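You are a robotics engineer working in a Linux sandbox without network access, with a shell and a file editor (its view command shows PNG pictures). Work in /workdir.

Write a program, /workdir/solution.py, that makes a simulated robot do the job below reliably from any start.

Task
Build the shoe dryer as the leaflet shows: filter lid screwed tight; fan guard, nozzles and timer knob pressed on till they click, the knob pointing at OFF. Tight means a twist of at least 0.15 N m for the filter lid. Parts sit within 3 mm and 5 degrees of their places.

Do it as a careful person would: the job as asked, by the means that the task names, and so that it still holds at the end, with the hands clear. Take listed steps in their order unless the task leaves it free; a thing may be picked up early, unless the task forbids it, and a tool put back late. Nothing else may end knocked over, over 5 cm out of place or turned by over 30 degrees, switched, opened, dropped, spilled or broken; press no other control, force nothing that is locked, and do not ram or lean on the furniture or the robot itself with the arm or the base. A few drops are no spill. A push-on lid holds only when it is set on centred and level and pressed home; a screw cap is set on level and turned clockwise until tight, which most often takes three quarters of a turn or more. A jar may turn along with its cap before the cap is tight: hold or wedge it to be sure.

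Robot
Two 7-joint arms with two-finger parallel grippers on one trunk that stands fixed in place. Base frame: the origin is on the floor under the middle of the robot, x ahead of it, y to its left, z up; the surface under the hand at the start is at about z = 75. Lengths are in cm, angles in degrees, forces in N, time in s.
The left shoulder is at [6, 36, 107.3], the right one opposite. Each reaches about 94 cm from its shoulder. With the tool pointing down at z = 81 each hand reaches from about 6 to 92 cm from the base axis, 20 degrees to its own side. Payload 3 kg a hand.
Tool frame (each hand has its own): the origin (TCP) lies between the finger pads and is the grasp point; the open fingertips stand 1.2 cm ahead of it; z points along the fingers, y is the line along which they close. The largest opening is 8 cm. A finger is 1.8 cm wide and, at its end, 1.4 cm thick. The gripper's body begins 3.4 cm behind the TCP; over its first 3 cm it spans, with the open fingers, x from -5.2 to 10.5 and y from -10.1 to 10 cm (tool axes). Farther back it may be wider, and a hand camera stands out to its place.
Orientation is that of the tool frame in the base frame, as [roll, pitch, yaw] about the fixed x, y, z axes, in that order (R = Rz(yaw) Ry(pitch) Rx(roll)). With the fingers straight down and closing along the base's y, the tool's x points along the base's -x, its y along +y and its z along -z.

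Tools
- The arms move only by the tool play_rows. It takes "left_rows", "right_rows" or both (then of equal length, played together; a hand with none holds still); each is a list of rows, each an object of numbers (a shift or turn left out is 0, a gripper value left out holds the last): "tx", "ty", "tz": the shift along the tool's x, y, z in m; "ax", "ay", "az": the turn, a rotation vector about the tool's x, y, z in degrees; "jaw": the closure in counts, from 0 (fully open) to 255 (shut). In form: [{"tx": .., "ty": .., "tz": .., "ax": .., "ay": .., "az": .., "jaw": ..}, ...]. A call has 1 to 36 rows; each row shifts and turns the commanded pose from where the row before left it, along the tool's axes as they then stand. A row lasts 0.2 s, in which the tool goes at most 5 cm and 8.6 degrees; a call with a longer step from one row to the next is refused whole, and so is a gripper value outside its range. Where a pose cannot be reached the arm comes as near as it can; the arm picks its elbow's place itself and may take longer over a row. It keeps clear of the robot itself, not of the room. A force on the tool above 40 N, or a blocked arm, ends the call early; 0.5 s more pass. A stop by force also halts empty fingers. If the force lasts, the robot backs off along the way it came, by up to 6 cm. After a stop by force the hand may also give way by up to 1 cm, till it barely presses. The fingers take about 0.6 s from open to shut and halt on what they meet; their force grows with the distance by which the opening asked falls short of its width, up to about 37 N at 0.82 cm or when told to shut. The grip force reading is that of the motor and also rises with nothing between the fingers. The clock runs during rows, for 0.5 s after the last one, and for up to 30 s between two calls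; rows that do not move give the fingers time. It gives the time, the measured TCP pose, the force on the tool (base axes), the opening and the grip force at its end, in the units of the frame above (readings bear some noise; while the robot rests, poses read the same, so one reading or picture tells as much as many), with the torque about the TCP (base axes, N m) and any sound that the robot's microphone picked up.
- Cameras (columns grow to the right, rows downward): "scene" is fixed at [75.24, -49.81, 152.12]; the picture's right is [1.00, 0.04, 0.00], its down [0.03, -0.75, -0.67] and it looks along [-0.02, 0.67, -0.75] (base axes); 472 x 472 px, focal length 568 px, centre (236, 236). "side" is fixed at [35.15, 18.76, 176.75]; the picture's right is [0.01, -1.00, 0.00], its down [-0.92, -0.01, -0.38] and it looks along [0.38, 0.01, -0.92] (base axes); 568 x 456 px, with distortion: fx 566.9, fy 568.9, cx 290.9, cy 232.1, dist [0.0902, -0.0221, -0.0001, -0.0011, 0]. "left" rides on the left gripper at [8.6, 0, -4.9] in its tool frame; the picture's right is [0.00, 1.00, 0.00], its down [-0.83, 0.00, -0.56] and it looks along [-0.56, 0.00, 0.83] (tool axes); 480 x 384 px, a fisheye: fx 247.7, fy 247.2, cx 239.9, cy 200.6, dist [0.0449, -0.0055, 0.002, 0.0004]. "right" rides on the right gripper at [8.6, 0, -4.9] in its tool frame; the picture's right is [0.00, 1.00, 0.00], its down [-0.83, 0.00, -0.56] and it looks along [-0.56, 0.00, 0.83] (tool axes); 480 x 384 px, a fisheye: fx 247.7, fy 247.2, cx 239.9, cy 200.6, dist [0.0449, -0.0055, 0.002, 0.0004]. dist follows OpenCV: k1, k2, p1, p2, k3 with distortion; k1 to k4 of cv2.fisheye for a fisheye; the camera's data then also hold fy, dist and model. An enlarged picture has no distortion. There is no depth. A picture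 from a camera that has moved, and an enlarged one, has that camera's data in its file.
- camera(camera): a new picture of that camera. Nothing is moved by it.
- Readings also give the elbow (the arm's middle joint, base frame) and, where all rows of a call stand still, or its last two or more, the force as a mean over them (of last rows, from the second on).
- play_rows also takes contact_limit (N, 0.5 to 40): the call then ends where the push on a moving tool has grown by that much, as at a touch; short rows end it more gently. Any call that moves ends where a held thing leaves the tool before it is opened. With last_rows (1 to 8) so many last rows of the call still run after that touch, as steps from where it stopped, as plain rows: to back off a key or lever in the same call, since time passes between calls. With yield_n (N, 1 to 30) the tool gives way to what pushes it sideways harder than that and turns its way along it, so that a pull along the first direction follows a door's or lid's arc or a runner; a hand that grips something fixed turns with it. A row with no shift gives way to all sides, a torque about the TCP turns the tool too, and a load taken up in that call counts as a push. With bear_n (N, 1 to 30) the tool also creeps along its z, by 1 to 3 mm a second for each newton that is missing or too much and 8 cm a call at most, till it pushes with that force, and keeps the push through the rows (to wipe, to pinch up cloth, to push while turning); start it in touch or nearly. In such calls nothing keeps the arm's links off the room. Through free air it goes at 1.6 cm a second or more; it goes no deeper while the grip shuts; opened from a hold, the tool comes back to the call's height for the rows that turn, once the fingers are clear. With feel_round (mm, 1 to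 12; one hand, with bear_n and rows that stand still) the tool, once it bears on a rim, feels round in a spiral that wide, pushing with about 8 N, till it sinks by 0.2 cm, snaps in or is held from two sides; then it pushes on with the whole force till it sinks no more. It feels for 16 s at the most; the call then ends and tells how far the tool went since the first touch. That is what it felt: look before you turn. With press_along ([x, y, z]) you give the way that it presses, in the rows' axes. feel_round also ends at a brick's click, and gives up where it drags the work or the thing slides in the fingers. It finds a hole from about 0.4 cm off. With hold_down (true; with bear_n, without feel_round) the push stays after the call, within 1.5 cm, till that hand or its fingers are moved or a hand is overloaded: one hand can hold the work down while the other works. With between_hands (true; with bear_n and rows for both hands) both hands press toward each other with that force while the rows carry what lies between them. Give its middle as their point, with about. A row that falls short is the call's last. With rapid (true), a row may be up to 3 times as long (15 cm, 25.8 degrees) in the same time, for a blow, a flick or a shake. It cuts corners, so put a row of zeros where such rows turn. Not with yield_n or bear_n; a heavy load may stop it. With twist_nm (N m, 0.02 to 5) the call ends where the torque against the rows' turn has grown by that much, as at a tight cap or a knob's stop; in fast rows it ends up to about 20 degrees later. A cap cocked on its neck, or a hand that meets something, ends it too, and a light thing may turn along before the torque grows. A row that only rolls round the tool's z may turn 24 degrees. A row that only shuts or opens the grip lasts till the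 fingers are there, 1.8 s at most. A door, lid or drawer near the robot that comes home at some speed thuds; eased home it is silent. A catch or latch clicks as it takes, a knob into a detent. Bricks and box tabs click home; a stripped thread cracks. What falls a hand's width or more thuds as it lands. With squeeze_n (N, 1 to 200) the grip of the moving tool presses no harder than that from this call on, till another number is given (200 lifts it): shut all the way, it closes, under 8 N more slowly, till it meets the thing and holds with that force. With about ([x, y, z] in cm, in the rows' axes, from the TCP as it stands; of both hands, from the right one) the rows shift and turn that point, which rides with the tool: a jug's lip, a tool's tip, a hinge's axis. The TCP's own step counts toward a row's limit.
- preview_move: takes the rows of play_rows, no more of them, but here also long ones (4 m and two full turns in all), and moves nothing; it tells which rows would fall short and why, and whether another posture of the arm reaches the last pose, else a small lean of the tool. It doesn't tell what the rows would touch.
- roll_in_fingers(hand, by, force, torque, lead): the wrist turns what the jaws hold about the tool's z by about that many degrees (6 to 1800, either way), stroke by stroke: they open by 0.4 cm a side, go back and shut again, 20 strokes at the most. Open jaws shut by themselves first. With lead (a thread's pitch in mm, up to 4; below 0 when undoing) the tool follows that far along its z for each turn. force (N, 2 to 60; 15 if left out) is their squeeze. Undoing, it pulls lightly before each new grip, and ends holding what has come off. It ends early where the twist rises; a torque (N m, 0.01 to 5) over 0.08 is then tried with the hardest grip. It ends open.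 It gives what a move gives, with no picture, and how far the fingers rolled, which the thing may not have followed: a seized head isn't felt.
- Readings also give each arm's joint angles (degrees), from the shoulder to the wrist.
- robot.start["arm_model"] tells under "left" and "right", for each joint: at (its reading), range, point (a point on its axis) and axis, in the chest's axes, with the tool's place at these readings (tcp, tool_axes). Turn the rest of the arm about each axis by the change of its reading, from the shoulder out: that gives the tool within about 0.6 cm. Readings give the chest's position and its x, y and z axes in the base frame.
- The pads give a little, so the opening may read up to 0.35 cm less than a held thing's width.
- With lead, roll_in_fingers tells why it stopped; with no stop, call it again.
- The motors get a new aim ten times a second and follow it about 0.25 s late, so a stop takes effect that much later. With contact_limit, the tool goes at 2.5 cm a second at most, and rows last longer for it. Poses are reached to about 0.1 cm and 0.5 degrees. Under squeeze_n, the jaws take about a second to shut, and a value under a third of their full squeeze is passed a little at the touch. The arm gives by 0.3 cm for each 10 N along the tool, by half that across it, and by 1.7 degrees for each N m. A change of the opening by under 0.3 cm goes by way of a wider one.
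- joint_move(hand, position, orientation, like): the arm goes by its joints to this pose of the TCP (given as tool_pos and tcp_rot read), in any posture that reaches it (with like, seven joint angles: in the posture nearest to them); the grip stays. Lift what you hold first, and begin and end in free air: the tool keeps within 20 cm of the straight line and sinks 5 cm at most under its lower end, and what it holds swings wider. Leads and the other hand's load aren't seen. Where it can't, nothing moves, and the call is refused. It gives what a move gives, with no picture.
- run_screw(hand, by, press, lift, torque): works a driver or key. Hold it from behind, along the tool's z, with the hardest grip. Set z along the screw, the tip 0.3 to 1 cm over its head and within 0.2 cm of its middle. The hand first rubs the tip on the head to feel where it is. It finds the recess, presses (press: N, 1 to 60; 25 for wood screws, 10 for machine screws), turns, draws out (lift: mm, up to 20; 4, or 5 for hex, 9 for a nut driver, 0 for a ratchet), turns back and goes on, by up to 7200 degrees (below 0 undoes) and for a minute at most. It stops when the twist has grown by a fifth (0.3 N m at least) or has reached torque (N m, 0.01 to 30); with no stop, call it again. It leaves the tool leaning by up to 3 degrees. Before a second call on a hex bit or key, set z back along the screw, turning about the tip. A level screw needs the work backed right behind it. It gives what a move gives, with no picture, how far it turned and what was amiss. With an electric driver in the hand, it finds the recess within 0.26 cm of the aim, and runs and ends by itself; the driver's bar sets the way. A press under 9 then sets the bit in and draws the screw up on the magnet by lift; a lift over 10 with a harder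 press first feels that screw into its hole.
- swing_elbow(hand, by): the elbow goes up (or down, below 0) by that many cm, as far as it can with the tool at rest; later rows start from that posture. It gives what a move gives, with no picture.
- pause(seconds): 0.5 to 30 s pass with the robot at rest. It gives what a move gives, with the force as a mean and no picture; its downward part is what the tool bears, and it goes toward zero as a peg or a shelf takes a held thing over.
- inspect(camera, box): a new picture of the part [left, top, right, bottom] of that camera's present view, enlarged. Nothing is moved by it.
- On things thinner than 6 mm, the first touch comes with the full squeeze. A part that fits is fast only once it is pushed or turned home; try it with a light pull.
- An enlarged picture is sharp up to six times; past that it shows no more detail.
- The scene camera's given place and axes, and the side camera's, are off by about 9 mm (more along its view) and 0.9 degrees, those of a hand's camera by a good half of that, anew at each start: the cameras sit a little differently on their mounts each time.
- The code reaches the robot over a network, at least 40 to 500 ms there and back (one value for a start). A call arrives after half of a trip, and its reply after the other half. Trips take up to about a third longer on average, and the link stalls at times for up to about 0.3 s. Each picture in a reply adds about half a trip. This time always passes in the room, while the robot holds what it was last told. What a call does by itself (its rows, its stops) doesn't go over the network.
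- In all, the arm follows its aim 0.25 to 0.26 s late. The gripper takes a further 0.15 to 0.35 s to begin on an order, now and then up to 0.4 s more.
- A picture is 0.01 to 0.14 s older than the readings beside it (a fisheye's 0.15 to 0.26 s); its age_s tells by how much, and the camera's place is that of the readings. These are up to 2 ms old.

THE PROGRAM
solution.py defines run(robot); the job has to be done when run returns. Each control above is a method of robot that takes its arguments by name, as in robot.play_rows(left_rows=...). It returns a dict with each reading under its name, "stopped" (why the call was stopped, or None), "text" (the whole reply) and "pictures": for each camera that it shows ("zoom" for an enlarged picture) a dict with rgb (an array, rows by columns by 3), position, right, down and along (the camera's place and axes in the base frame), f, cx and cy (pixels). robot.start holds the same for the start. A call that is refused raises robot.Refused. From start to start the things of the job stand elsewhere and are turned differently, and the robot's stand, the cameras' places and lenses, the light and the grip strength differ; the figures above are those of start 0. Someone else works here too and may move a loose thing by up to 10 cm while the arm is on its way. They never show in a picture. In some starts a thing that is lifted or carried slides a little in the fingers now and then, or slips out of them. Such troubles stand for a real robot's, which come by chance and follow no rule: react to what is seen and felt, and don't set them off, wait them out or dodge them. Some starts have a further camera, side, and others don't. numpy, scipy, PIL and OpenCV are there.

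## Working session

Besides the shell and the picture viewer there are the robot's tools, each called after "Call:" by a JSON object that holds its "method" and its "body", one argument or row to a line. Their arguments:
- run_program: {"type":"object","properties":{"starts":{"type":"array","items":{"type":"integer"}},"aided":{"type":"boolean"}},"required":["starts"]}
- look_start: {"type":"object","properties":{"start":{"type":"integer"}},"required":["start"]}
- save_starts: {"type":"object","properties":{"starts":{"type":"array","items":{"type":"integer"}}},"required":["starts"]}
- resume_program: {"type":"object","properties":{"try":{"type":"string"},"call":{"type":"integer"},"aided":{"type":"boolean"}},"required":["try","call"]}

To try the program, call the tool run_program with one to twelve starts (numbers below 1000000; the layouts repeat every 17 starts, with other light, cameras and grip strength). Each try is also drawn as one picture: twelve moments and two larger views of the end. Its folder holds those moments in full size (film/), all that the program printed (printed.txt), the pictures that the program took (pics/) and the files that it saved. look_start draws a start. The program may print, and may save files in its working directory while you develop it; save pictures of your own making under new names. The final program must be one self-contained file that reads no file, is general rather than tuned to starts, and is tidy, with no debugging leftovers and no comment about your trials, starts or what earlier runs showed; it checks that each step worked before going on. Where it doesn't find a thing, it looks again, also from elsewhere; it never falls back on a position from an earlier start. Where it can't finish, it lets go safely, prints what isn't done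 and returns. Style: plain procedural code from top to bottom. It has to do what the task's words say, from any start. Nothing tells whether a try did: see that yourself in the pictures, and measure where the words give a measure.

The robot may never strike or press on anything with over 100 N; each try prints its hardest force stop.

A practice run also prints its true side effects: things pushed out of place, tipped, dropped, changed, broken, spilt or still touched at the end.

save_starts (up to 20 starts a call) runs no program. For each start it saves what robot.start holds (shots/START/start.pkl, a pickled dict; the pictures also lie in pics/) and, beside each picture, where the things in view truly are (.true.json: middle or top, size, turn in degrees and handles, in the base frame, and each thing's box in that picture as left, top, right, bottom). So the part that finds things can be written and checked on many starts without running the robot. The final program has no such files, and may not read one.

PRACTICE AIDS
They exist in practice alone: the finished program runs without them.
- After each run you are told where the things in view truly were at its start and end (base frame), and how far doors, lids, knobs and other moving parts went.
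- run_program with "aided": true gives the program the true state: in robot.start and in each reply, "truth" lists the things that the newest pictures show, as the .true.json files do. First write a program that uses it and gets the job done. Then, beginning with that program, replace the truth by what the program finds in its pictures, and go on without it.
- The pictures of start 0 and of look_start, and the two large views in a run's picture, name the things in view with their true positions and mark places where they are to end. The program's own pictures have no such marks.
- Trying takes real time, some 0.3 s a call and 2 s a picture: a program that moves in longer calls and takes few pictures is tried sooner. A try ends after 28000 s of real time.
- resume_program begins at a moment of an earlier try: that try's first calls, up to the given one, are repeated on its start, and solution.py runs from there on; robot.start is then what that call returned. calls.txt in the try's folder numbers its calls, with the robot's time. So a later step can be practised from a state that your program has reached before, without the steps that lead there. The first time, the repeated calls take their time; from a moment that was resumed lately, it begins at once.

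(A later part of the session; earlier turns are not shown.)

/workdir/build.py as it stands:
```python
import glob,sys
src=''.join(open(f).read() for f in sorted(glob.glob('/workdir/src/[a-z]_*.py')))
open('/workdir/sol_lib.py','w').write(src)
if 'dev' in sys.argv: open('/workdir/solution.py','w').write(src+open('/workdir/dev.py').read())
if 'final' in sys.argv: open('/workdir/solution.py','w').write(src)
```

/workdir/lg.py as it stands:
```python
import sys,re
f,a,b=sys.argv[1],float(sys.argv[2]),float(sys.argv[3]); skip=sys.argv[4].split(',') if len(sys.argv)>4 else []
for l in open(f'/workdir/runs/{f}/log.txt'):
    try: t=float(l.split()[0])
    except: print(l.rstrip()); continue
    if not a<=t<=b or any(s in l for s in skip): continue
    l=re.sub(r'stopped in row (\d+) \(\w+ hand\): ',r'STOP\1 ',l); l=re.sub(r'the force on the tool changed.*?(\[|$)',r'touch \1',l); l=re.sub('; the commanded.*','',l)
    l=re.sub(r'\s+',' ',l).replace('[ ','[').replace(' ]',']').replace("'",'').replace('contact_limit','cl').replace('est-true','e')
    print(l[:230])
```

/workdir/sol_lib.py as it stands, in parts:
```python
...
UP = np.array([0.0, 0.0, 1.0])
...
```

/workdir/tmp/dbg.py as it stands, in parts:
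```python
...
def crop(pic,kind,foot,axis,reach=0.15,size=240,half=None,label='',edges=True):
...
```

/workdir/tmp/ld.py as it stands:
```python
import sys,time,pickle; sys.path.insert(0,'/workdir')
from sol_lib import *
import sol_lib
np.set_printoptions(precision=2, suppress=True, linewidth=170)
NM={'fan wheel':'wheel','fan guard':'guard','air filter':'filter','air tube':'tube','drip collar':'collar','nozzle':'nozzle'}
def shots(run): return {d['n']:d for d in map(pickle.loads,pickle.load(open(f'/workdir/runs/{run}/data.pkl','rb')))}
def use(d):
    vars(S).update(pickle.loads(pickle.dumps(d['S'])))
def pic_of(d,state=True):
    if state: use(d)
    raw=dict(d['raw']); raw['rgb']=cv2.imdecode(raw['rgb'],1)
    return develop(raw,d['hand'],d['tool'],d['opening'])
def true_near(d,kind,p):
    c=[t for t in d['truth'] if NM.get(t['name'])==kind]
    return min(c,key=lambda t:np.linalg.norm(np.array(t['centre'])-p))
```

Call:
{"method": "run_program", "body": {
  "starts": [17,18,21,31],
  "aided": true
}}

```text
start 17: the program ran to its end; ended at 920 s after 577 calls; force stops 0; side effects: none; picture: runs/010_start17/film.png
truly, at the start (base frame, cm): dryer base middle [76.6, 19.2, 80.0], turned -89.0 degrees; air tube middle [77.5, 49.5, 83.0], turned -90.0 degrees; drip collar middle [70.0, 54.2, 76.3], turned -90.0 degrees; air tube middle [86.7, -8.1, 83.0], turned -83.0 degrees; drip collar middle [78.7, -4.4, 76.3], turned -83.0 degrees; air tube middle [77.5, 55.7, 83.0], turned -90.0 degrees; drip collar middle [70.0, 45.0, 76.3], turned -90.0 degrees; air tube middle [87.5, -14.2, 83.0], turned -83.0 degrees; drip collar middle [79.8, -13.6, 76.3], turned -83.0 degrees; fan wheel middle [55.1, 45.0, 76.2], turned -90.0 degrees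; air filter middle [63.9, -6.3, 77.0], turned -83.0 degrees; nozzle middle [62.0, 54.2, 78.2], turned -90.0 degrees; nozzle middle [70.7, -5.4, 78.2], turned -83.0 degrees; nozzle middle [62.0, 45.0, 78.2], turned -90.0 degrees; nozzle middle [71.9, -14.6, 78.2], turned -83.0 degrees; fan guard middle [55.1, 54.2, 76.9], turned -90.0 degrees
truly, at the end (base frame, cm): dryer base middle [76.6, 19.2, 80.0], turned -89.0 degrees; air tube middle [82.3, 31.4, 88.1], turned -137.0 degrees; drip collar middle [82.5, 7.0, 83.9], turned 108.0 degrees; air tube middle [82.6, 7.0, 88.1], turned 127.0 degrees; drip collar middle [70.7, 31.4, 83.9], turned 44.0 degrees; air tube middle [70.7, 31.3, 88.1], turned -162.0 degrees; drip collar middle [82.3, 31.4, 83.9], turned -55.0 degrees; air tube middle [71.0, 6.9, 88.1], turned 37.0 degrees; drip collar middle [70.9, 6.9, 83.9], turned -65.0 degrees; fan wheel middle [81.8, 19.2, 82.0], turned 60.0 degrees; air filter middle [71.6, 23.1, 82.4], turned -119.0 degrees; nozzle middle [82.3, 31.4, 96.9], turned 150.0 degrees; nozzle middle [82.4, 7.1, 97.0], turned 73.0 degrees; nozzle middle [70.9, 6.9, 96.9], turned -132.0 degrees; nozzle middle [70.6, 31.4, 96.9], turned -71.0 degrees; fan guard middle [81.8, 19.2, 82.0], turned 168.0 degrees

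start 18: the program ran to its end; ended at 700 s after 379 calls; force stops 2, the hardest at 40 N; side effects: dryer knob is still touched; picture: runs/010_start18/film.png
truly, at the start (base frame, cm): dryer base middle [74.8, 20.0, 80.0], turned -93.0 degrees; air tube middle [82.4, 49.6, 83.0], turned -95.0 degrees; drip collar middle [75.3, 54.7, 76.3], turned -95.0 degrees; air tube middle [85.8, -9.5, 83.0], turned -94.0 degrees; drip collar middle [78.6, -4.3, 76.3], turned -94.0 degrees; air tube middle [82.9, 55.7, 83.0], turned -95.0 degrees; drip collar middle [74.6, 45.6, 76.3], turned -95.0 degrees; air tube middle [85.3, -15.7, 83.0], turned -94.0 degrees; drip collar middle [78.0, -13.5, 76.3], turned -94.0 degrees; fan wheel middle [59.7, 46.7, 76.2], turned -95.0 degrees; air filter middle [63.8, -3.3, 77.0], turned -94.0 degrees; nozzle middle [67.3, 55.4, 78.2], turned -95.0 degrees; nozzle middle [70.7, -3.8, 78.2], turned -94.0 degrees; nozzle middle [66.6, 46.2, 78.2], turned -95.0 degrees; nozzle middle [70.0, -12.9, 78.2], turned -94.0 degrees; fan guard middle [60.5, 55.9, 76.9], turned -95.0 degrees
truly, at the end (base frame, cm): dryer base middle [74.8, 20.0, 80.0], turned -93.0 degrees; air tube middle [82.4, 49.6, 83.0], turned -95.0 degrees; drip collar middle [75.3, 54.7, 76.3], turned -95.0 degrees; air tube middle [53.9, -8.8, 82.5], turned 122.0 degrees; drip collar middle [78.6, -4.3, 76.3], turned -94.0 degrees; air tube middle [82.9, 55.7, 83.0], turned -95.0 degrees; drip collar middle [74.6, 45.6, 76.3], turned -95.0 degrees; air tube middle [50.9, 20.9, 82.5], turned -27.0 degrees; drip collar middle [78.0, -13.5, 76.3], turned -94.0 degrees; fan wheel middle [80.1, 19.7, 82.0], turned -125.0 degrees; air filter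 middle [70.1, 24.3, 82.4], turned -16.0 degrees; nozzle middle [67.3, 55.4, 78.2], turned -95.0 degrees; nozzle middle [47.9, 6.0, 77.7], turned -94.0 degrees; nozzle middle [66.6, 46.2, 78.2], turned -95.0 degrees; nozzle middle [70.0, -12.9, 78.2], turned -94.0 degrees; fan guard middle [80.0, 19.8, 82.0], turned -155.0 degrees
again, as the right arm did not get there: stopped in row 8 (right hand): the force on the tool passed its limit at 40 N (the readings are from after the stop) (hand on the other arm); the commanded pose is now the measured one.
Trying again, as the right arm did not get there: stopped in row 5 (left hand): the force on the tool passed its limit at 40 N (the readings are from after the stop); the commanded pose is now the measured one.
Trying again, as the knob is no longer where it was.
Trying again, as the knob cannot be set down as it is held.
Traceback (most recent call last):
  File "solution.py", line 1234, in run
    try: _run(_Robot(robot))
         ~~~~^^^^^^^^^^^^^^^
  File "solution.py", line 1168, in run
    install(kind, place)
    ~~~~~~~^^^^^^^^^^^^^
  File "solution.py", line 1140, in install
    withdraw()
    ~~~~~~~~^^
  File "solution.py", line 1132, in withdraw
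    put_aside(hand, min(free_spots(S.held.part), key=lambda spot: place_option(hand, S.held.part, S.held, spot).cost))
    ~~~~~~~~~^^^^^^^^^^^^^^^^^^^^^^^^^^^^^^^^^^^^^^^^^^^^^^^^^^^^^^^^^^^^^^^^^^^^^^^^^^^^^^^^^^^^^^^^^^^^^^^^^^^^^^^^^
  File "solution.py", line 1052, in put_aside
    part, pose = S.held.part, carry(hand, spot)
                              ~~~~~^^^^^^^^^^^^
  File "solution.py", line 1029, in carry
    if check_hold(pic) < 0.45 and goal.place is not None:
       ~~~~~~~~~~^^^^^
  File "solution.py", line 1208, in g
    out = f(*a, **k)
  File "solution.py", line 1016, in check_hold
    arrow, match = read_arrow(pic, best.foot, best.axis)
                   ~~~~~~~~~~^^^^^^^^^^^^^^^^^^^^^^^^^^^
  File "solution.py", line 975, in read_arrow
    return find_arrow(look_closely(pic, foot + height_of("knob") * axis, 2.2), foot, axis)
                      ~~~~~~~~~~~~^^^^^^^^^^^^^^^^^^^^^^^^^^^^^^^^^^^^^^^^^^^
  File "solution.py", line 1208, in g
    out = f(*a, **k)
  File "solution.py", line 845, in look_closely
    raw = S.robot.inspect(camera=pic.hand, box=[float(v) for v in np.r_[middle - half, middle + half]])["pictures"]["zoom"]
          ~~~~~~~~~~~~~~~^^^^^^^^^^^^^^^^^^^^^^^^^^^^^^^^^^^^^^^^^^^^^^^^^^^^^^^^^^^^^^^^^^^^^^^^^^^^^^
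  File "solution.py", line 1191, in f
    r = getattr(s.r, name)(**k); _T.n += 1
Refused: 397.86305938343594 is not a number from 0 to 384

start 21: the program ran to its end; ended at 458 s after 189 calls; force stops 0; side effects: none; picture: runs/010_start21/film.png
truly, at the start (base frame, cm): dryer base middle [74.4, 25.7, 80.0], turned -90.0 degrees; air tube middle [83.6, 57.8, 83.0], turned -90.0 degrees; drip collar middle [76.1, 62.3, 76.3], turned -90.0 degrees; air tube middle [82.5, -2.2, 83.0], turned -89.0 degrees; drip collar middle [75.0, 2.3, 76.3], turned -89.0 degrees; air tube middle [83.6, 64.0, 83.0], turned -90.0 degrees; drip collar middle [76.1, 53.1, 76.3], turned -90.0 degrees; air tube middle [82.6, -8.4, 83.0], turned -89.0 degrees; drip collar middle [75.1, -6.9, 76.3], turned -89.0 degrees; fan wheel middle [61.2, 53.1, 76.2], turned -90.0 degrees; air filter middle [60.1, 2.2, 77.0], turned -89.0 degrees; nozzle middle [68.1, 62.3, 78.2], turned -90.0 degrees; nozzle middle [67.0, 2.2, 78.2], turned -89.0 degrees; nozzle middle [68.1, 53.1, 78.2], turned -90.0 degrees; nozzle middle [67.1, -7.0, 78.2], turned -89.0 degrees; fan guard middle [61.2, 62.3, 76.9], turned -90.0 degrees
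truly, at the end (base frame, cm): dryer base middle [74.4, 25.7, 80.0], turned -90.0 degrees; air tube middle [83.6, 57.8, 83.0], turned -90.0 degrees; drip collar middle [76.1, 62.3, 76.3], turned -90.0 degrees; air tube middle [82.5, -2.2, 83.0], turned -89.0 degrees; drip collar middle [75.0, 2.3, 76.3], turned -89.0 degrees; air tube middle [83.6, 64.0, 83.0], turned -90.0 degrees; drip collar middle [76.1, 53.1, 76.3], turned -90.0 degrees; air tube middle [82.6, -8.4, 83.0], turned -89.0 degrees; drip collar middle [75.1, -6.9, 76.3], turned -89.0 degrees; fan wheel middle [79.7, 25.8, 82.0], turned -156.0 degrees; air filter middle [69.4, 29.7, 82.4], turned -150.0 degrees; nozzle middle [68.1, 62.3, 78.2], turned -90.0 degrees; nozzle middle [67.0, 2.2, 78.2], turned -89.0 degrees; nozzle middle [68.1, 53.1, 78.2], turned -90.0 degrees; nozzle middle [67.1, -7.0, 78.2], turned -89.0 degrees; fan guard middle [79.6, 25.8, 82.0], turned -174.0 degrees
Trying again, as the filter is not in its place.
Trying again, as the lid did not get tight.
Trying again, as no clear way for the left arm.
Trying again, as no clear way for the left arm.
Trying again, as no clear way for the left arm.
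Trying again, as no clear way for the left arm.
Trying again, as no clear way for the left arm.
Trying again, as no clear way for the left arm.
Trying again, as no clear way for the left arm.
Trying again, as no clear way for the left arm.
Trying again, as no clear way for the left arm.
Trying again, as no clear way for the left arm.
Trying again, as no clear way for the left arm.
Trying again, as no clear way for the left arm.
Trying again, as no clear way for the left arm.
Not done: the lid could not be fitted.

start 31: the program ran to its end; ended at 986 s after 529 calls; force stops 0; side effects: none; picture: runs/010_start31/film.png
truly, at the start (base frame, cm): dryer base middle [76.3, 21.5, 80.0], turned -101.0 degrees; air tube middle [83.3, 50.1, 83.0], turned -91.0 degrees; drip collar middle [75.9, 54.8, 76.3], turned -91.0 degrees; air tube middle [83.8, -10.3, 83.0], turned -93.0 degrees; drip collar middle [76.5, -5.3, 76.3], turned -93.0 degrees; air tube middle [83.5, 56.3, 83.0], turned -91.0 degrees; drip collar middle [75.7, 45.6, 76.3], turned -91.0 degrees; air tube middle [83.5, -16.5, 83.0], turned -93.0 degrees; drip collar middle [76.1, -14.5, 76.3], turned -93.0 degrees; fan wheel middle [60.8, 45.9, 76.2], turned -91.0 degrees; air filter middle [61.6, -4.7, 77.0], turned -93.0 degrees; nozzle middle [67.9, 55.0, 78.2], turned -91.0 degrees; nozzle middle [68.5, -5.0, 78.2], turned -93.0 degrees; nozzle middle [67.7, 45.8, 78.2], turned -91.0 degrees; nozzle middle [68.1, -14.2, 78.2], turned -93.0 degrees; fan guard middle [61.0, 55.1, 76.9], turned -91.0 degrees
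truly, at the end (base frame, cm): dryer base middle [76.2, 21.5, 80.0], turned -101.0 degrees; air tube middle [79.6, 8.4, 88.1], turned -157.0 degrees; drip collar middle [79.6, 8.4, 83.9], turned -110.0 degrees; air tube middle [84.3, 32.4, 88.1], turned 21.0 degrees; drip collar middle [84.3, 32.4, 83.9], turned -103.0 degrees; air tube middle [72.9, 34.6, 88.1], turned -158.0 degrees; drip collar middle [72.9, 34.6, 83.9], turned 179.0 degrees; air tube middle [68.2, 10.6, 88.1], turned -81.0 degrees; drip collar middle [68.2, 10.6, 83.9], turned 153.0 degrees; fan wheel middle [81.3, 20.5, 82.0], turned -133.0 degrees; air filter middle [72.1, 26.4, 82.4], turned -75.0 degrees; nozzle middle [68.2, 10.6, 96.9], turned 179.0 degrees; nozzle middle [79.6, 8.4, 96.9], turned -69.0 degrees; nozzle middle [72.9, 34.6, 96.9], turned -103.0 degrees; nozzle middle [84.2, 32.4, 96.9], turned -75.0 degrees; fan guard middle [81.4, 20.5, 82.0], turned 47.0 degrees
```

```bash
cd /workdir; grep -n "PLAN\|MISHAP" runs/010_start18/log.txt | cut -c1-150; python3 lg.py 010_start21 120 460 steered,travelled | head -48 | cut -c1-200
```

```text
19:  41.7 #31 PLAN wheel left at [59.79 46.79 75.5 ] spin 36 tilt 0 roll 0 open 5.7 cost 0.6/0.6 to (5.2, 0.0) [80.07 19.77 81.3 ]
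35:  92.5 #56 PLAN guard left at [60.51 55.94 75.5 ] spin -42 tilt -12 roll 0 open 7.1 cost 1.4/1.6 to (5.2, 0.0) [80.07 19.77 80.6 ]
53: 131.7 #83 PLAN filter left at [63.85 -3.28 75.5 ] spin -168 tilt -18 roll 0 open 5.6 cost 0.7/0.7 to (-5.0, 4.0) [70.07 24.24 80.9 ]
59: 144.0 #91 MISHAP the hand met something on its way down to the filter
68: 172.3 #109 PLAN filter left at [64.78 -6.17 75.5 ] spin -102 tilt -12 roll 0 open 5.6 cost 0.8/0.8 to (-5.0, 4.0) [70.07 24.24 80.9 ]
86: 225.5 #139 MISHAP the filter is not in its place
95: 250.3 #156 PLAN filter left at [70.23 24.31 80.6 ] spin 6 tilt 0 roll 0 open 5.6 cost 0.0/0.0 to (-5.0, 4.0) [70.07 24.24 80.9 ]
99: 265.0 #164 MISHAP the filter is no longer where it was
108: 289.8 #181 PLAN filter left at [70.27 24.3  80.6 ] spin -36 tilt 0 roll 0 open 5.6 cost 0.0/0.0 to (-5.0, 4.0) [70.07 24.24 80.9 ]
126: 333.8 #206 PLAN lid left at [ 63.15 -12.45  75.5 ] spin 36 tilt 0 roll 0 open 6.0 cost 0.3/0.3 to (-5.0, 4.0) [70.07 24.24 84.27]
144: 447.6 #231 PLAN tube right at [85.84 -9.44 75.5 ] spin 156 tilt -30 roll 0 open 3.9 cost 1.2/1.2 to None [54. -9. 75.]
145: 447.6 #231 PLAN tube right at [85.84 -9.44 75.5 ] spin 156 tilt -30 roll 0 open 3.9 cost 1.2/1.2 to None [54. -9. 75.]
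159: 494.2 #256 PLAN nozzle right at [70.74 -3.73 75.5 ] spin 42 tilt 0 roll 0 open 5.2 cost 0.0/0.1 to None [48.  6. 75.]
160: 494.2 #256 PLAN nozzle right at [70.74 -3.73 75.5 ] spin 42 tilt 0 roll 0 open 5.2 cost 0.0/0.1 to None [48.  6. 75.]
173: 525.1 #277 PLAN tube right at [ 85.42 -15.64  75.5 ] spin 12 tilt 18 roll 0 open 3.9 cost 0.3/0.3 to None [51. 21. 75.]
174: 525.1 #277 PLAN tube right at [ 85.42 -15.64  75.5 ] spin 12 tilt 18 roll 0 open 3.9 cost 0.3/0.3 to None [51. 21. 75.]
187: 560.1 #299 PLAN knob right at [86.42 -2.9  75.5 ] spin -116 tilt -42 roll 4 open 7.9 cost 6.5/8.0 to None [51. 36. 75.]
194: 593.5 #315 MISHAP the right arm did not get there: stopped in row 8 (right hand): the force on the tool passed its limit at 40 N (the readings ar
199: 598.3 #318 MISHAP the right arm did not get there: stopped in row 5 (left hand): the force on the tool passed its limit at 40 N (the readings are
210: 626.0 #337 PLAN knob left at [53.63 36.53 75.  ] spin 54 tilt -12 roll 0 open 4.3 cost 0.2/0.8 to (-5.0, -4.5) [69.67 15.75 80.65]
213: 637.0 #342 MISHAP the knob is no longer where it was
222: 664.4 #359 PLAN knob left at [53.64 36.48 75.  ] spin -126 tilt 12 roll 0 open 4.3 cost 0.6/0.9 to (-5.0, -4.5) [69.67 15.75 80.65]
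230: 690.9 #373 MISHAP the knob cannot be set down as it is held
 126.2 #78 hold guard changed [0. -0. -0.11] turned 0.0 share 0.85 e [0.03 -0.04 0.13] tilt est 0.2 true 0 
 126.2 #78 place [79.72 25.76 83.09] spin -24 cost 0.0 goal [79.72 25.76 80.6] 
 132.6 #83 play l 7 {cl: 4} [79.7 25.73 83.2] [-180. 0. 156.2] F [-1.3 0.1 -1.1] open 5.65 STOP7 touch [heard: snap] 
 135.2 #84 play l 4 {bear_n: 5, yield_n: 2} [79.7 25.73 83.2] [-179.9 0. 156.2] F [-3.2 1.1 5.1] open 5.65 
 136.8 #84 engaged [-0.02 -0.03 0.11] 
 136.8 #85 play l 4 {bear_n: 8, yield_n: 3} [79.7 25.73 83.2] [-179.7 0.2 156.3] F [1.4 0. 7.1] open 5.65 
 138.3 #85 home [-0.02 -0.04 0.11] 
 138.3 #85 let go [79.7 25.71 80.71] clicked True 
 138.3 #86 play l 1 {} [79.71 25.73 83.2] [-179.6 0.1 156.4] F [1. 0.1 0.6] open 7.18 
 143.1 #89 fit guard [79.8 25.68 80.54] moved [0.08 -0.08 -0.06] turned 0.0 share 0.78 e [0.2 -0.12 -0.06] tilt est 0.0 true 0 
 143.1 #89 PLAN filter left at [60.15 2.12 75.5] spin -0 tilt 0 roll 0 open 5.6 cost 0.0/0.0 to (-5.0, 4.0) [69.5 29.7 80.9] 
 150.3 #94 fit filter [60.14 2.13 75.5] moved [-0.01 0.01 -0.] turned 0.0 share 0.93 e [0.04 -0.07 -0.] tilt est 0.0 true 0 
 156.3 #97 play l 1 {squeeze_n: 200} [60.09 2.13 77.91] [-179.9 0. -179.8] F [-1.5 0.8 0.2] open 4.35 
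 166.4 #103 hold filter changed [0. 0. -0.05] turned 0.0 share 1.00 e [0.03 0.02 0.02] tilt est 0.1 true 0 
 166.4 #103 place [69.46 29.72 83.26] spin -24 cost 0.0 goal [69.5 29.7 80.9] 
 173.3 #106 engaged [0.02 -0.07 0.06] 
 173.3 #107 play l 4 {bear_n: 6, yield_n: 3} [69.51 29.66 83.31] [180. 0.1 156.] F [-1.7 0.3 5.8] open 4.35 
 174.8 #107 home [0.06 -0.06 0.05] 
 174.8 #107 let go [69.56 29.64 80.95] clicked False 
 174.8 #108 play l 1 {} [69.5 29.66 83.31] [180. 0.1 156.] F [-0.7 0.2 0.2] open 5.64 
 179.9 #111 fit filter [69.51 29.66 80.88] moved [0.01 -0.04 -0.02] turned 0.0 share 0.43 e [0.01 -0.04 -0.02] tilt est 0.0 true 0 
 179.9 #111 MISHAP the filter is not in its place 
 204.9 #128 arrow 19.7 match 0.86 
 204.9 #128 arrow 66.7 match 0.49 
 204.9 #128 arrow 22.7 match 0.85 
 204.9 #128 FOUND base [74.52 25.73 0.32] leaflet [89.05 21.37 -4.] wall 70.0 [no 67.0 2.2 75.5, no 68.2 62.4 75.5, no 68.2 53.1 75.5, no 67.1 -7.0 75.5, co 76.2 53.2 75.5, co 76.2 62.4 75.5, co 75.1 
 204.9 #128 PLAN filter left at [69.65 29.76 80.6] spin 12 tilt 0 roll 0 open 5.6 cost 0.0/0.0 to (-5.0, 4.0) [69.5 29.7 80.9] 
 221.3 #136 fit filter [69.23 29.57 80.6] moved [-0.41 -0.19 0.] turned 0.0 share 0.47 e [-0.27 -0.13 -0.3] tilt est 0.0 true 0 
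 226.3 #139 play l 1 {squeeze_n: 200} [69.32 29.62 83.03] [-180. 0. -167.7] F [-0.3 1.1 -0.1] open 4.33 
 234.5 #144 hold filter changed [-0.51 -0. -0.27] turned 2.3 share 0.96 e [0.18 -0.05 -0.09] tilt est 2.4 true 0 
 234.5 #144 place [69.2 29.84 83.07] spin -24 cost 0.1 goal [69.5 29.7 80.9] 
 238.3 #147 play l 11 {cl: 4} [69.31 29.8 86.76] [-179.9 -2.2 155.9] F [2. -2.4 -0.6] open 4.33 STOP4 touch 
 240.0 #148 play l 4 {bear_n: 5, yield_n: 2} [69.31 29.82 86.15] [-179.9 -2.3 155.9] F [0.4 -0.9 0.4] open 4.33 
 241.6 #148 engaged [0.11 -0.02 3.08] 
 241.6 #149 play l 7 {cl: 4} [69.32 29.79 83.11] [-179.9 -2.3 155.9] F [0.2 0.3 0.7] open 4.33 STOP7 touch 
 244.1 #150 play l 4 {bear_n: 6, yield_n: 3} [69.34 29.79 83.09] [180. -2. 155.9] F [-1.8 0.8 6.1] open 4.33 
 245.6 #150 home [0.15 -0.05 0.02] 
 245.6 #150 let go [69.65 29.65 80.92] clicked False 
 245.6 #151 play l 1 {} [69.33 29.79 83.09] [180. -2. 155.9] F [-0.1 -0.2 -0.4] open 5.65 
 250.3 #154 fit filter [69.52 29.69 80.88] moved [0.02 -0.01 -0.02] turned 0.0 share 0.65 e [0.02 -0.01 -0.02] tilt est 0.0 true 0 
 250.3 #154 PLAN lid left at [60.16 -7.06 75.5] spin 42 tilt 0 roll 0 open 6.0 cost 0.2/0.2 to (-5.0, 4.0) [69.5 29.7 84.27] 
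 257.1 #159 fit lid [60.19 -7.03 75.5] moved [0.04 0.03 0.] turned 0.0 share 0.97 
 262.2 #162 play l 1 {squeeze_n: 200} [60.18 -7.02 77.01] [-179.8 0.2 -137.9] F [-0.3 0.7 -0.1] open 4.68 
 273.9 #169 hold lid changed [-0. 0. 0.] turned 0.0 share 0.98 
 273.9 #169 place [69.5 29.7 85.78] spin -24 cost 0.0 goal [69.5 29.7 84.27] 
 277.6 #172 play l 4 {cl: 4} [69.47 29.71 85.79] [-180. -0.1 156.2] F [-0.6 0.1 0.6] open 4.68 STOP4 touch 
 279.5 #173 play l 4 {bear_n: 5, yield_n: 2} [69.47 29.71 85.79] [-179.9 0.2 155.7] F [-1.2 1.3 4.3] open 4.68 
 281.1 #173 engaged [-0.03 0.01 0.01] 
```

```bash
cd /workdir && ls -l --time-style=full-iso solution.py runs/010_*/calls.txt runs/010_*/solution.py runs/010_*/pics/00[01]* | awk '{print $7,$9}' | cut -c1-8,19-; python3 lg.py 010_start21 281 460 steered,travelled,PLAN,FOUND | head -12 | cut -c1-260; echo; python3 lg.py 010_start18 131 290 steered,travelled,FOUND,arrow | cut -c1-200
```

```text
00:00:00 runs/010_start17/calls.txt
00:00:00 runs/010_start17/pics/000_left.json
00:00:00 runs/010_start17/pics/000_left.png
00:00:00 runs/010_start17/pics/000_right.json
00:00:00 runs/010_start17/pics/000_right.png
00:00:00 runs/010_start17/pics/000_scene.json
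00:00:00 runs/010_start17/pics/000_scene.png
00:00:00 runs/010_start17/pics/000_side.json
00:00:00 runs/010_start17/pics/000_side.png
19:52:46 runs/010_start17/solution.py
00:00:00 runs/010_start18/calls.txt
00:00:00 runs/010_start18/pics/000_left.json
00:00:00 runs/010_start18/pics/000_left.png
00:00:00 runs/010_start18/pics/000_right.json
00:00:00 runs/010_start18/pics/000_right.png
00:00:00 runs/010_start18/pics/000_scene.json
00:00:00 runs/010_start18/pics/000_scene.png
00:00:00 runs/010_start18/pics/000_side.json
00:00:00 runs/010_start18/pics/000_side.png
19:52:45 runs/010_start18/solution.py
00:00:00 runs/010_start21/calls.txt
00:00:00 runs/010_start21/pics/000_left.json
00:00:00 runs/010_start21/pics/000_left.png
00:00:00 runs/010_start21/pics/000_right.json
00:00:00 runs/010_start21/pics/000_right.png
00:00:00 runs/010_start21/pics/000_scene.json
00:00:00 runs/010_start21/pics/000_scene.png
00:00:00 runs/010_start21/pics/000_side.json
00:00:00 runs/010_start21/pics/000_side.png
19:52:46 runs/010_start21/solution.py
00:00:00 runs/010_start31/calls.txt
00:00:00 runs/010_start31/pics/000_left.json
00:00:00 runs/010_start31/pics/000_left.png
00:00:00 runs/010_start31/pics/000_right.json
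00:00:00 runs/010_start31/pics/000_right.png
00:00:00 runs/010_start31/pics/000_scene.json
00:00:00 runs/010_start31/pics/000_scene.png
00:00:00 runs/010_start31/pics/000_side.json
00:00:00 runs/010_start31/pics/000_side.png
19:52:45 runs/010_start31/solution.py
19:50:22 solution.py
 281.1 #173 engaged [-0.03 0.01 0.01] 
 281.1 #174 play l 4 {bear_n: 4, yield_n: 3} [69.47 29.71 85.79] [-179.7 0.2 155.7] F [-0.7 0.7 3.9] open 4.68 
 282.6 #174 home [-0.03 0. 0.01] 
 282.6 #175 roll l 0 {by: 1800, force: 20, torque: 0.25, lead: 1.25} [69.44 29.74 85.65] [179.8 0. 20.7] F [0.2 0. -0.4] open 7.11 the twist at the wrist rose to the torque asked for [fingers rolled: 1052.0, strokes: 8] 
 360.5 #176 roll l 0 {by: -1800, force: 20, lead: -1.25} [69.45 29.65 86.02] [-179.3 -0.3 -58.8] F [-0.1 -1. -0.5] open 7.1 [fingers rolled: -1000.0, strokes: 6] 
 431.1 #176 MISHAP the lid did not get tight 
 435.1 #177 MISHAP no clear way for the left arm 
 439.3 #178 MISHAP no clear way for the left arm 
 443.6 #179 MISHAP no clear way for the left arm 
 446.2 #180 MISHAP no clear way for the left arm 
 447.5 #181 MISHAP no clear way for the left arm 
 449.1 #182 MISHAP no clear way for the left arm 

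 131.7 #83 fit guard [80.05 19.7 80.55] moved [-0.03 -0.07 -0.05] turned 0.0 share 0.86 e [0.05 -0.1 -0.05] tilt est 0.0 true 0 
 131.7 #83 PLAN filter left at [63.85 -3.28 75.5] spin -168 tilt -18 roll 0 open 5.6 cost 0.7/0.7 to (-5.0, 4.0) [70.07 24.24 80.9] 
 133.9 #85 swin l 0 {by: 15, elbow: [30.44, 27.45, 127.19]} [72.51 9.08 89.5] [177.2 -10.5 47.7] F [-0.2 0.2 -0.9] open 5.63 
 139.7 #89 fit filter [63.79 -3.27 75.5] moved [-0.06 0.01 0.] turned 0.0 share 0.90 e [-0.01 0.03 0.] tilt est 0.0 true 0 
 142.5 #91 play l 7 {cl: 4} [63.76 -3.36 79.94] [179.9 -18.1 11.9] F [-0.3 0.5 0.2] open 5.63 STOP4 touch 
 144.0 #91 MISHAP the hand met something on its way down to the filter 
 172.3 #109 PLAN filter left at [64.78 -6.17 75.5] spin -102 tilt -12 roll 0 open 5.6 cost 0.8/0.8 to (-5.0, 4.0) [70.07 24.24 80.9] 
 193.0 #119 fit filter [64.68 -6.21 75.5] moved [-0.1 -0.04 0.] turned 0.0 share 0.98 e [-0.02 -0.01 0.] tilt est 0.0 true 0 
 199.8 #123 play l 1 {squeeze_n: 200} [64.66 -6.25 77.83] [179.8 -12.2 78.1] F [-0.1 -0.2 -0.3] open 4.28 
 211.1 #130 hold filter changed [-0. -0. 0.01] turned 0.0 share 0.88 e [0.04 0.05 0.04] tilt est 0.1 true 0 
 211.1 #130 place [70.11 24.22 83.24] spin -30 cost 0.0 goal [70.07 24.24 80.9] 
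 214.8 #133 play l 11 {cl: 4} [70.11 24.25 83.25] [-179.9 -11.9 150.2] F [0.5 0.7 -0.4] open 4.24 STOP11 touch 
 218.0 #134 play l 4 {bear_n: 5, yield_n: 2} [70.14 24.25 83.24] [180. -11.9 150.3] F [-1.3 0.5 4.1] open 4.24 
 219.5 #134 engaged [0.04 0.02 0.] 
 219.5 #135 play l 4 {bear_n: 6, yield_n: 3} [70.15 24.24 83.24] [-180. -12.1 150.3] F [-2.6 1. 6.4] open 4.24 
 221.0 #135 home [0.04 0.02 0.] 
 221.0 #135 let go [70.11 24.26 80.9] clicked False 
 221.0 #136 play l 1 {} [70.13 24.23 83.24] [-180. -12.1 150.3] F [0.6 0. 1.] open 5.66 
 225.5 #139 fit filter [69.85 24.49 80.92] moved [-0.22 0.24 0.02] turned 0.0 share 0.47 e [-0.25 0.19 0.02] tilt est 0.0 true 0 
 225.5 #139 MISHAP the filter is not in its place 
 250.3 #156 PLAN filter left at [70.23 24.31 80.6] spin 6 tilt 0 roll 0 open 5.6 cost 0.0/0.0 to (-5.0, 4.0) [70.07 24.24 80.9] 
 265.0 #164 fit filter [69.77 24.29 80.6] moved [-0.46 -0.03 0.] turned 0.0 share 0.43 e [-0.33 -0.01 -0.3] tilt est 0.0 true 0 
 265.0 #164 MISHAP the filter is no longer where it was 
 289.8 #181 PLAN filter left at [70.27 24.3 80.6] spin -36 tilt 0 roll 0 open 5.6 cost 0.0/0.0 to (-5.0, 4.0) [70.07 24.24 80.9] 
Traceback (most recent call last):
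  File "solution.py", line 1234, in run
    try: _run(_Robot(robot))
         ~~~~^^^^^^^^^^^^^^^
  File "solution.py", line 1168, in run
    install(kind, place)
    ~~~~~~~^^^^^^^^^^^^^
  File "solution.py", line 1140, in install
    withdraw()
    ~~~~~~~~^^
  File "solution.py", line 1132, in withdraw
    put_aside(hand, min(free_spots(S.held.part), key=lambda spot: place_option(hand, S.held.part, S.held, spot).cost))
    ~~~~~~~~~^^^^^^^^^^^^^^^^^^^^^^^^^^^^^^^^^^^^^^^^^^^^^^^^^^^^^^^^^^^^^^^^^^^^^^^^^^^^^^^^^^^^^^^^^^^^^^^^^^^^^^^^^
  File "solution.py", line 1052, in put_aside
    part, pose = S.held.part, carry(hand, spot)
                              ~~~~~^^^^^^^^^^^^
  File "solution.py", line 1029, in carry
    if check_hold(pic) < 0.45 and goal.place is not None:
       ~~~~~~~~~~^^^^^
  File "solution.py", line 1208, in g
    out = f(*a, **k)
  File "solution.py", line 1016, in check_hold
    arrow, match = read_arrow(pic, best.foot, best.axis)
                   ~~~~~~~~~~^^^^^^^^^^^^^^^^^^^^^^^^^^^
  File "solution.py", line 975, in read_arrow
    return find_arrow(look_closely(pic, foot + height_of("knob") * axis, 2.2), foot, axis)
                      ~~~~~~~~~~~~^^^^^^^^^^^^^^^^^^^^^^^^^^^^^^^^^^^^^^^^^^^
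  File "solution.py", line 1208, in g
    out = f(*a, **k)
  File "solution.py", line 845, in look_closely
    raw = S.robot.inspect(camera=pic.hand, box=[float(v) for v in np.r_[middle - half, middle + half]])["pictures"]["zoom"]
          ~~~~~~~~~~~~~~~^^^^^^^^^^^^^^^^^^^^^^^^^^^^^^^^^^^^^^^^^^^^^^^^^^^^^^^^^^^^^^^^^^^^^^^^^^^^^^
  File "solution.py", line 1191, in f
    r = getattr(s.r, name)(**k); _T.n += 1
Refused: 397.86305938343594 is not a number from 0 to 384
```

View /workdir/runs/010_start17/film.png

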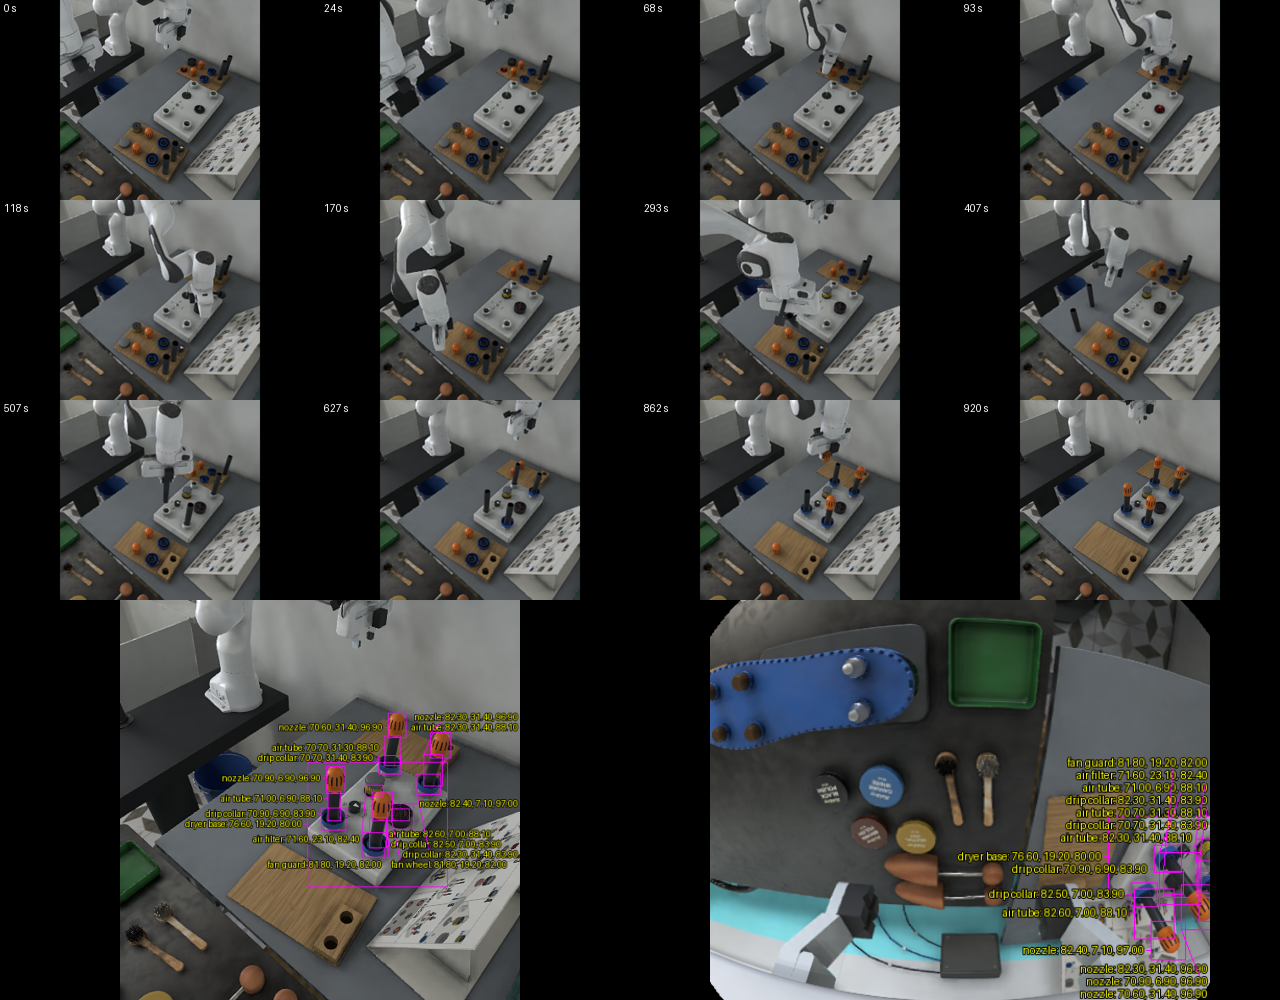

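```bash
cd /workdir && python3 - <<'EOF'
s=open('lg.py').read().replace("except: print(l.rstrip()); continue","except: continue"); open('lg.py','w').write(s)
EOF
python3 lg.py 010_start18 593 700 steered,travelled,FOUND,swin | cut -c1-190; for r in 17 31; do echo == $r; grep -c swin runs/010_start$r/log.txt; python3 lg.py 010_start$r 0 2000 | grep "hold\|engaged\|home\|arrow\|MISHAP" | grep -v "^ 4[0-9]\.\|#31 " | awk '/hold/{printf "\n"} {$1="";$2="";printf "%s", $0}' | sed 's/changed//;s/turned 0.0//;s/share//;s/tilt est//' | cut -c1-220; done
```

```text
 593.5 #315 MISHAP the right arm did not get there: STOP8 the force on the tool passed its limit at 40 N (the readings are from after the stop) (hand on the other arm) 
 593.5 #316 play r 16 {cl: 15} [54.92 31.32 99.54] [-151.3 -31.6 -22.4] F [-1. -0.5 -0.9] open 2.89 STOP6 touch 
 595.3 #316 let go [55. 32.3 97.35] clicked False 
 595.3 #317 play r 1 {} [54.86 31.38 99.53] [-150.9 -31.5 -23.] F [1. -1.8 -1.1] open 4.29 [heard: thud] 
 596.6 #318 play r 5 {} [55.05 30.95 103.58] [-151.8 -33.7 -21.8] F [-0.6 -0.2 1.1] open 4.29 STOP5 the force on the tool passed its limit at 40 N (the readings are from after the 
 598.3 #318 MISHAP the right arm did not get there: STOP5 the force on the tool passed its limit at 40 N (the readings are from after the stop) 
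 598.3 #319 play r 15 {cl: 15} [55.41 30.64 105.08] [-152.6 -34.1 -21.4] F [-0.5 -0.3 -0.7] open 4.29 STOP7 touch 
 626.0 #337 arrow 2.7 match 0.00 
 626.0 #337 arrow 2.7 match 0.00 
 626.0 #337 arrow -154.3 match 0.44 
 626.0 #337 PLAN knob left at [53.63 36.53 75.] spin 54 tilt -12 roll 0 open 4.3 cost 0.2/0.8 to (-5.0, -4.5) [69.67 15.75 80.65] 
 637.0 #342 fit knob [53.71 36.97 75.] moved [0.08 0.44 0.] turned 0.0 share 0.45 
 637.0 #342 MISHAP the knob is no longer where it was 
 664.4 #359 arrow -154.3 match 0.47 
 664.4 #359 arrow 2.7 match 0.00 
 664.4 #359 arrow 2.7 match 0.00 
 664.4 #359 PLAN knob left at [53.64 36.48 75.] spin -126 tilt 12 roll 0 open 4.3 cost 0.6/0.9 to (-5.0, -4.5) [69.67 15.75 80.65] 
 681.9 #368 fit knob [53.69 36.46 75.] moved [0.05 -0.02 0.] turned 0.0 share 0.63 
 681.9 #369 arrow 108.7 match 0.22 
 687.4 #372 play l 1 {squeeze_n: 200} [53.75 36.51 76.67] [179.8 12.1 54.1] F [0.2 0.7 0.2] open 3.05 
 690.9 #373 MISHAP the knob cannot be set down as it is held 
 699.2 #378 END 
== 17
3
  arrow 26.5 match 0.86  arrow 25.5 match 0.92  arrow 38.5 match 0.64  arrow 144.5 match 0.30  arrow 24.5 match 0.84  arrow 25.5 match 0.88  arrow 19.5 match 0.81
  hold wheel  [-0.01 -0. -0.03]   0.78 e [-0. 0.04 0.02]  0.1 true 0  engaged [0.04 -0. 0.04]  home [0.07 -0.01 0.04]
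  hold guard  [0. 0. -0.02]   0.84 e [-0.04 0.04 -0.02]  0.1 true 0  engaged [0.03 0.02 -0.01]  home [0.02 0.02 -0.]
  hold filter  [-0. 0. -0.08]   0.96 e [-0.03 0.04 0.05]  0.0 true 1  engaged [-0.01 0.06 0.08]  home [0.04 0.04 0.06]
  hold lid  [0. -0. -0.03]   0.97  engaged [-0.01 -0.01 0.01]  home [-0.01 0. 0.01]
  hold tube  [-0. 0. 0.]   0.93 e [0.09 0.02 0.01]  0.3 true 0
  hold tube  [-0.01 0. -0.03]   0.67 e [-0.02 0.04 0.06]  0.2 true 0  arrow 26.5 match 0.98  arrow 110.5 match 0.96
  hold knob  [-0.12 0. 0.13]   0.95  arrow 110.5 match 0.98  arrow 110.5 match 0.98  arrow -0.5 match 0.97
  hold knob  [-0.02 0. 0.09]   1.00  engaged [0. 0.01 0.06]  home [0. 0.01 0.06]  arrow -0.5 match 0.97
  hold tube  [-0.01 0. -0.04]   0.99 e [-0.04 0.02 0.05]  0.2 true 0  engaged [0.04 -0.05 0.05]  home [0.05 -0.05 0.04]
  hold tube  [-0. -0. -0.05]   0.98 e [0.07 0. 0.01]  0.2 true 1  engaged [0. 0.06 0.05]  home [0.02 0.04 0.04]
  hold tube  [-0. -0. -0.05]   0.97 e [-0.01 -0.03 0.07]  0.2 true 0  engaged [0.01 0.06 0.05]  home [0.02 0.06 0.05]
  hold tube  [-0. -0. -0.05]   0.93 e [0.06 0.01 0.08]  0.2 true 0  engaged [0.01 0.03 0.05]  home [0.01 0.03 0.04]
  hold collar  [0.03 0. -0.1]   0.93 e [0.05 0.04 0.08]  0.2 true 0  engaged [0.03 -0.02 0.01]
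  hold collar  [-0. 0. -0.03]   0.91 e [0.09 -0.02 0.03]  0.2 true 0  engaged [-0.04 0.04 -0.08]
  hold collar  [-0. 0. 0.01]   0.87 e [-0.03 0.04 0.02]  0.4 true 0  engaged [0.06 -0.04 0.06]
  hold nozzle  [-0.01 -0. 0.06]   0.86 e [0.06 -0.02 -0.11]  0.5 true 1
  hold collar  [0.01 0. -0.05]   0.84 e [0.06 0.06 -0.03]  0.2 true 0
  hold collar  [0.01 0. -0.1]   0.87 e [0.03 -0.06 0.07]  0.2 true 0  engaged [0.09 0. -0.03]
  hold nozzle  [-0.33 0. 0.21] turned 6.1  0.86 e [0.24 -0.1 0.17]  6.0 true 0  engaged [-0.03 0.02 0.73]  home [0.1 -0.01 0.23]
  hold nozzle  [-0.01 -0. -0.05]   0.99 e [-0.02 0. -0.01]  0.2 true 0  engaged [0.11 0. 0.55]  home [0.25 -0.06 -0.04]
  hold nozzle  [0. 0. -0.04]   0.87 e [0.04 -0.03 0.01]  0.1 true 0  engaged [0.1 -0.03 0.5]  home [0.21 -0.15 -0.05]
  hold nozzle  [-0.02 0. -0.05]   0.80 e [0.08 -0.08 0.01]  0.1 true 0  engaged [0.04 0.01 0.56]  home [0.28 -0.06 -0.02]
== 31
4

  hold wheel  [-0. -0. -0.02]   0.74 e [-0.05 0.02 0.04]  0.3 true 0  engaged [0.03 0.03 0.05]  home [0.06 0.03 0.]
  hold guard  [0.01 0. -0.1]   0.79 e [0.06 -0.13 0.1]  0.2 true 0  engaged [-0.07 -0.01 0.67]  home [0.1 -0.12 0.08]
  hold filter  [-0. 0. -0.04]   0.96 e [-0.1 0.02 0.05]  0.1 true 0  engaged [0.05 0.04 3.17]  home [0.03 0.08 0.05]
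  hold lid  [0. 0. 0.]   0.93  engaged [-0.04 -0.02 -0.01]  home [-0.04 -0.02 -0.01]
  hold tube  [-0.01 -0. -0.04]   0.99 e [0.04 -0.05 0.05]  0.3 true 0  arrow 27.0 match 0.97  arrow 5.0 match 0.88
  hold knob  [0.02 0. 0.05]   0.87  engaged [0.11 0.01 0.42]  home [0.14 0.05 0.12]  arrow 1.0 match 0.96
  hold tube  [0. 0. 0.]   0.92 e [0.01 0.06 -0.05]  0.2 true 0  engaged [0.01 0.03 -0.01]  home [0.02 0.03 -0.02]
  hold tube  [-0.01 -0. -0.06]   0.98 e [-0.06 0.09 0.01]  0.0 true 0  engaged [-0.03 0.1 0.03]  home [-0. 0.09 0.02]
  hold tube  [0. 0. 0.02]   0.98 e [-0.06 0.04 -0.01]  0.1 true 0  engaged [0.05 0.02 -0.01]  home [0.06 0.04 -0.02]
  hold tube  [0.01 0. 0.04]   1.00 e [0.01 0.05 0.01]  0.2 true 0  engaged [0.1 0.03 0.27]  home [0.12 0.02 -0.05]
  hold collar  [0.01 -0. -0.06]   0.90 e [0. -0.04 -0.01]  0.2 true 0  engaged [0.14 -0.01 -0.09]
  hold collar  [-0.01 0. -0.03]   0.99 e [0.04 -0.04 0.04]  0.4 true 0  engaged [-0.1 -0.03 -0.03]
  hold collar  [-0.01 0. -0.07]   0.99 e [0.04 0.02 -0.01]  0.1 true 0  engaged [0.02 0.01 -0.]
  hold collar  [-0. 0. 0.01]   0.81 e [-0.01 -0.05 -0.04]  0.1 true 0  engaged [0.05 0.11 -0.11]
  hold nozzle  [-0. 0. -0.]   0.97 e [-0.04 -0. -0.05]  0.2 true 0  engaged [0.09 -0.02 0.5]  home [0.2 -0.11 -0.09]
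  hold nozzle  [-0. 0. -0.02]   0.97 e [-0.09 0.04 0.05]  0.2 true 0  engaged [0.08 -0.04 0.57]  home [0.18 0.01 -0.04]
  hold nozzle  [-0. 0. -0.02]   0.85 e [-0.09 0.06 0.03]  0.2 true 0  engaged [-0.05 -0.03 0.5]  home [0.21 -0.1 -0.05]
  hold nozzle  [-0. 0. 0.01]   0.89 e [-0.01 0.06 0.02]  0.2 true 0  engaged [0.08 -0.14 0.49]  home [0.27 -0.11 -0.09]
```

```bash
cd /workdir && python3 build.py && cat > tmp/t25.py <<'EOF'
from ld import *
from dbg import *
D=shots('010_start18'); print([n for n in D if n>330])
tiles=[]
for n in (342,368,369):
    pic=pic_of(D[n]); tiles.append(crop(pic,'knob',np.array([53.69,36.46,75]),UP,size=300,label=str(n)))
D=shots('010_start17')
for n in sorted(D):
    H=D[n]['S']['held']
    if H is not None and H.part.kind=='nozzle' and len(tiles)<6:
        pic=pic_of(D[n]); pos,R=pic.tool; tiles.append(crop(pic,'nozzle',pos+R@H.foot,R@H.axis,size=300,label=str(n)))
cv2.imwrite('a.png',np.vstack([np.hstack(tiles[:3]),np.hstack(tiles[3:6])]))
EOF
cd tmp && OMP_NUM_THREADS=1 python3 t25.py
```

```text
[332, 337, 342, 347, 352, 359, 368, 369, 378]
```

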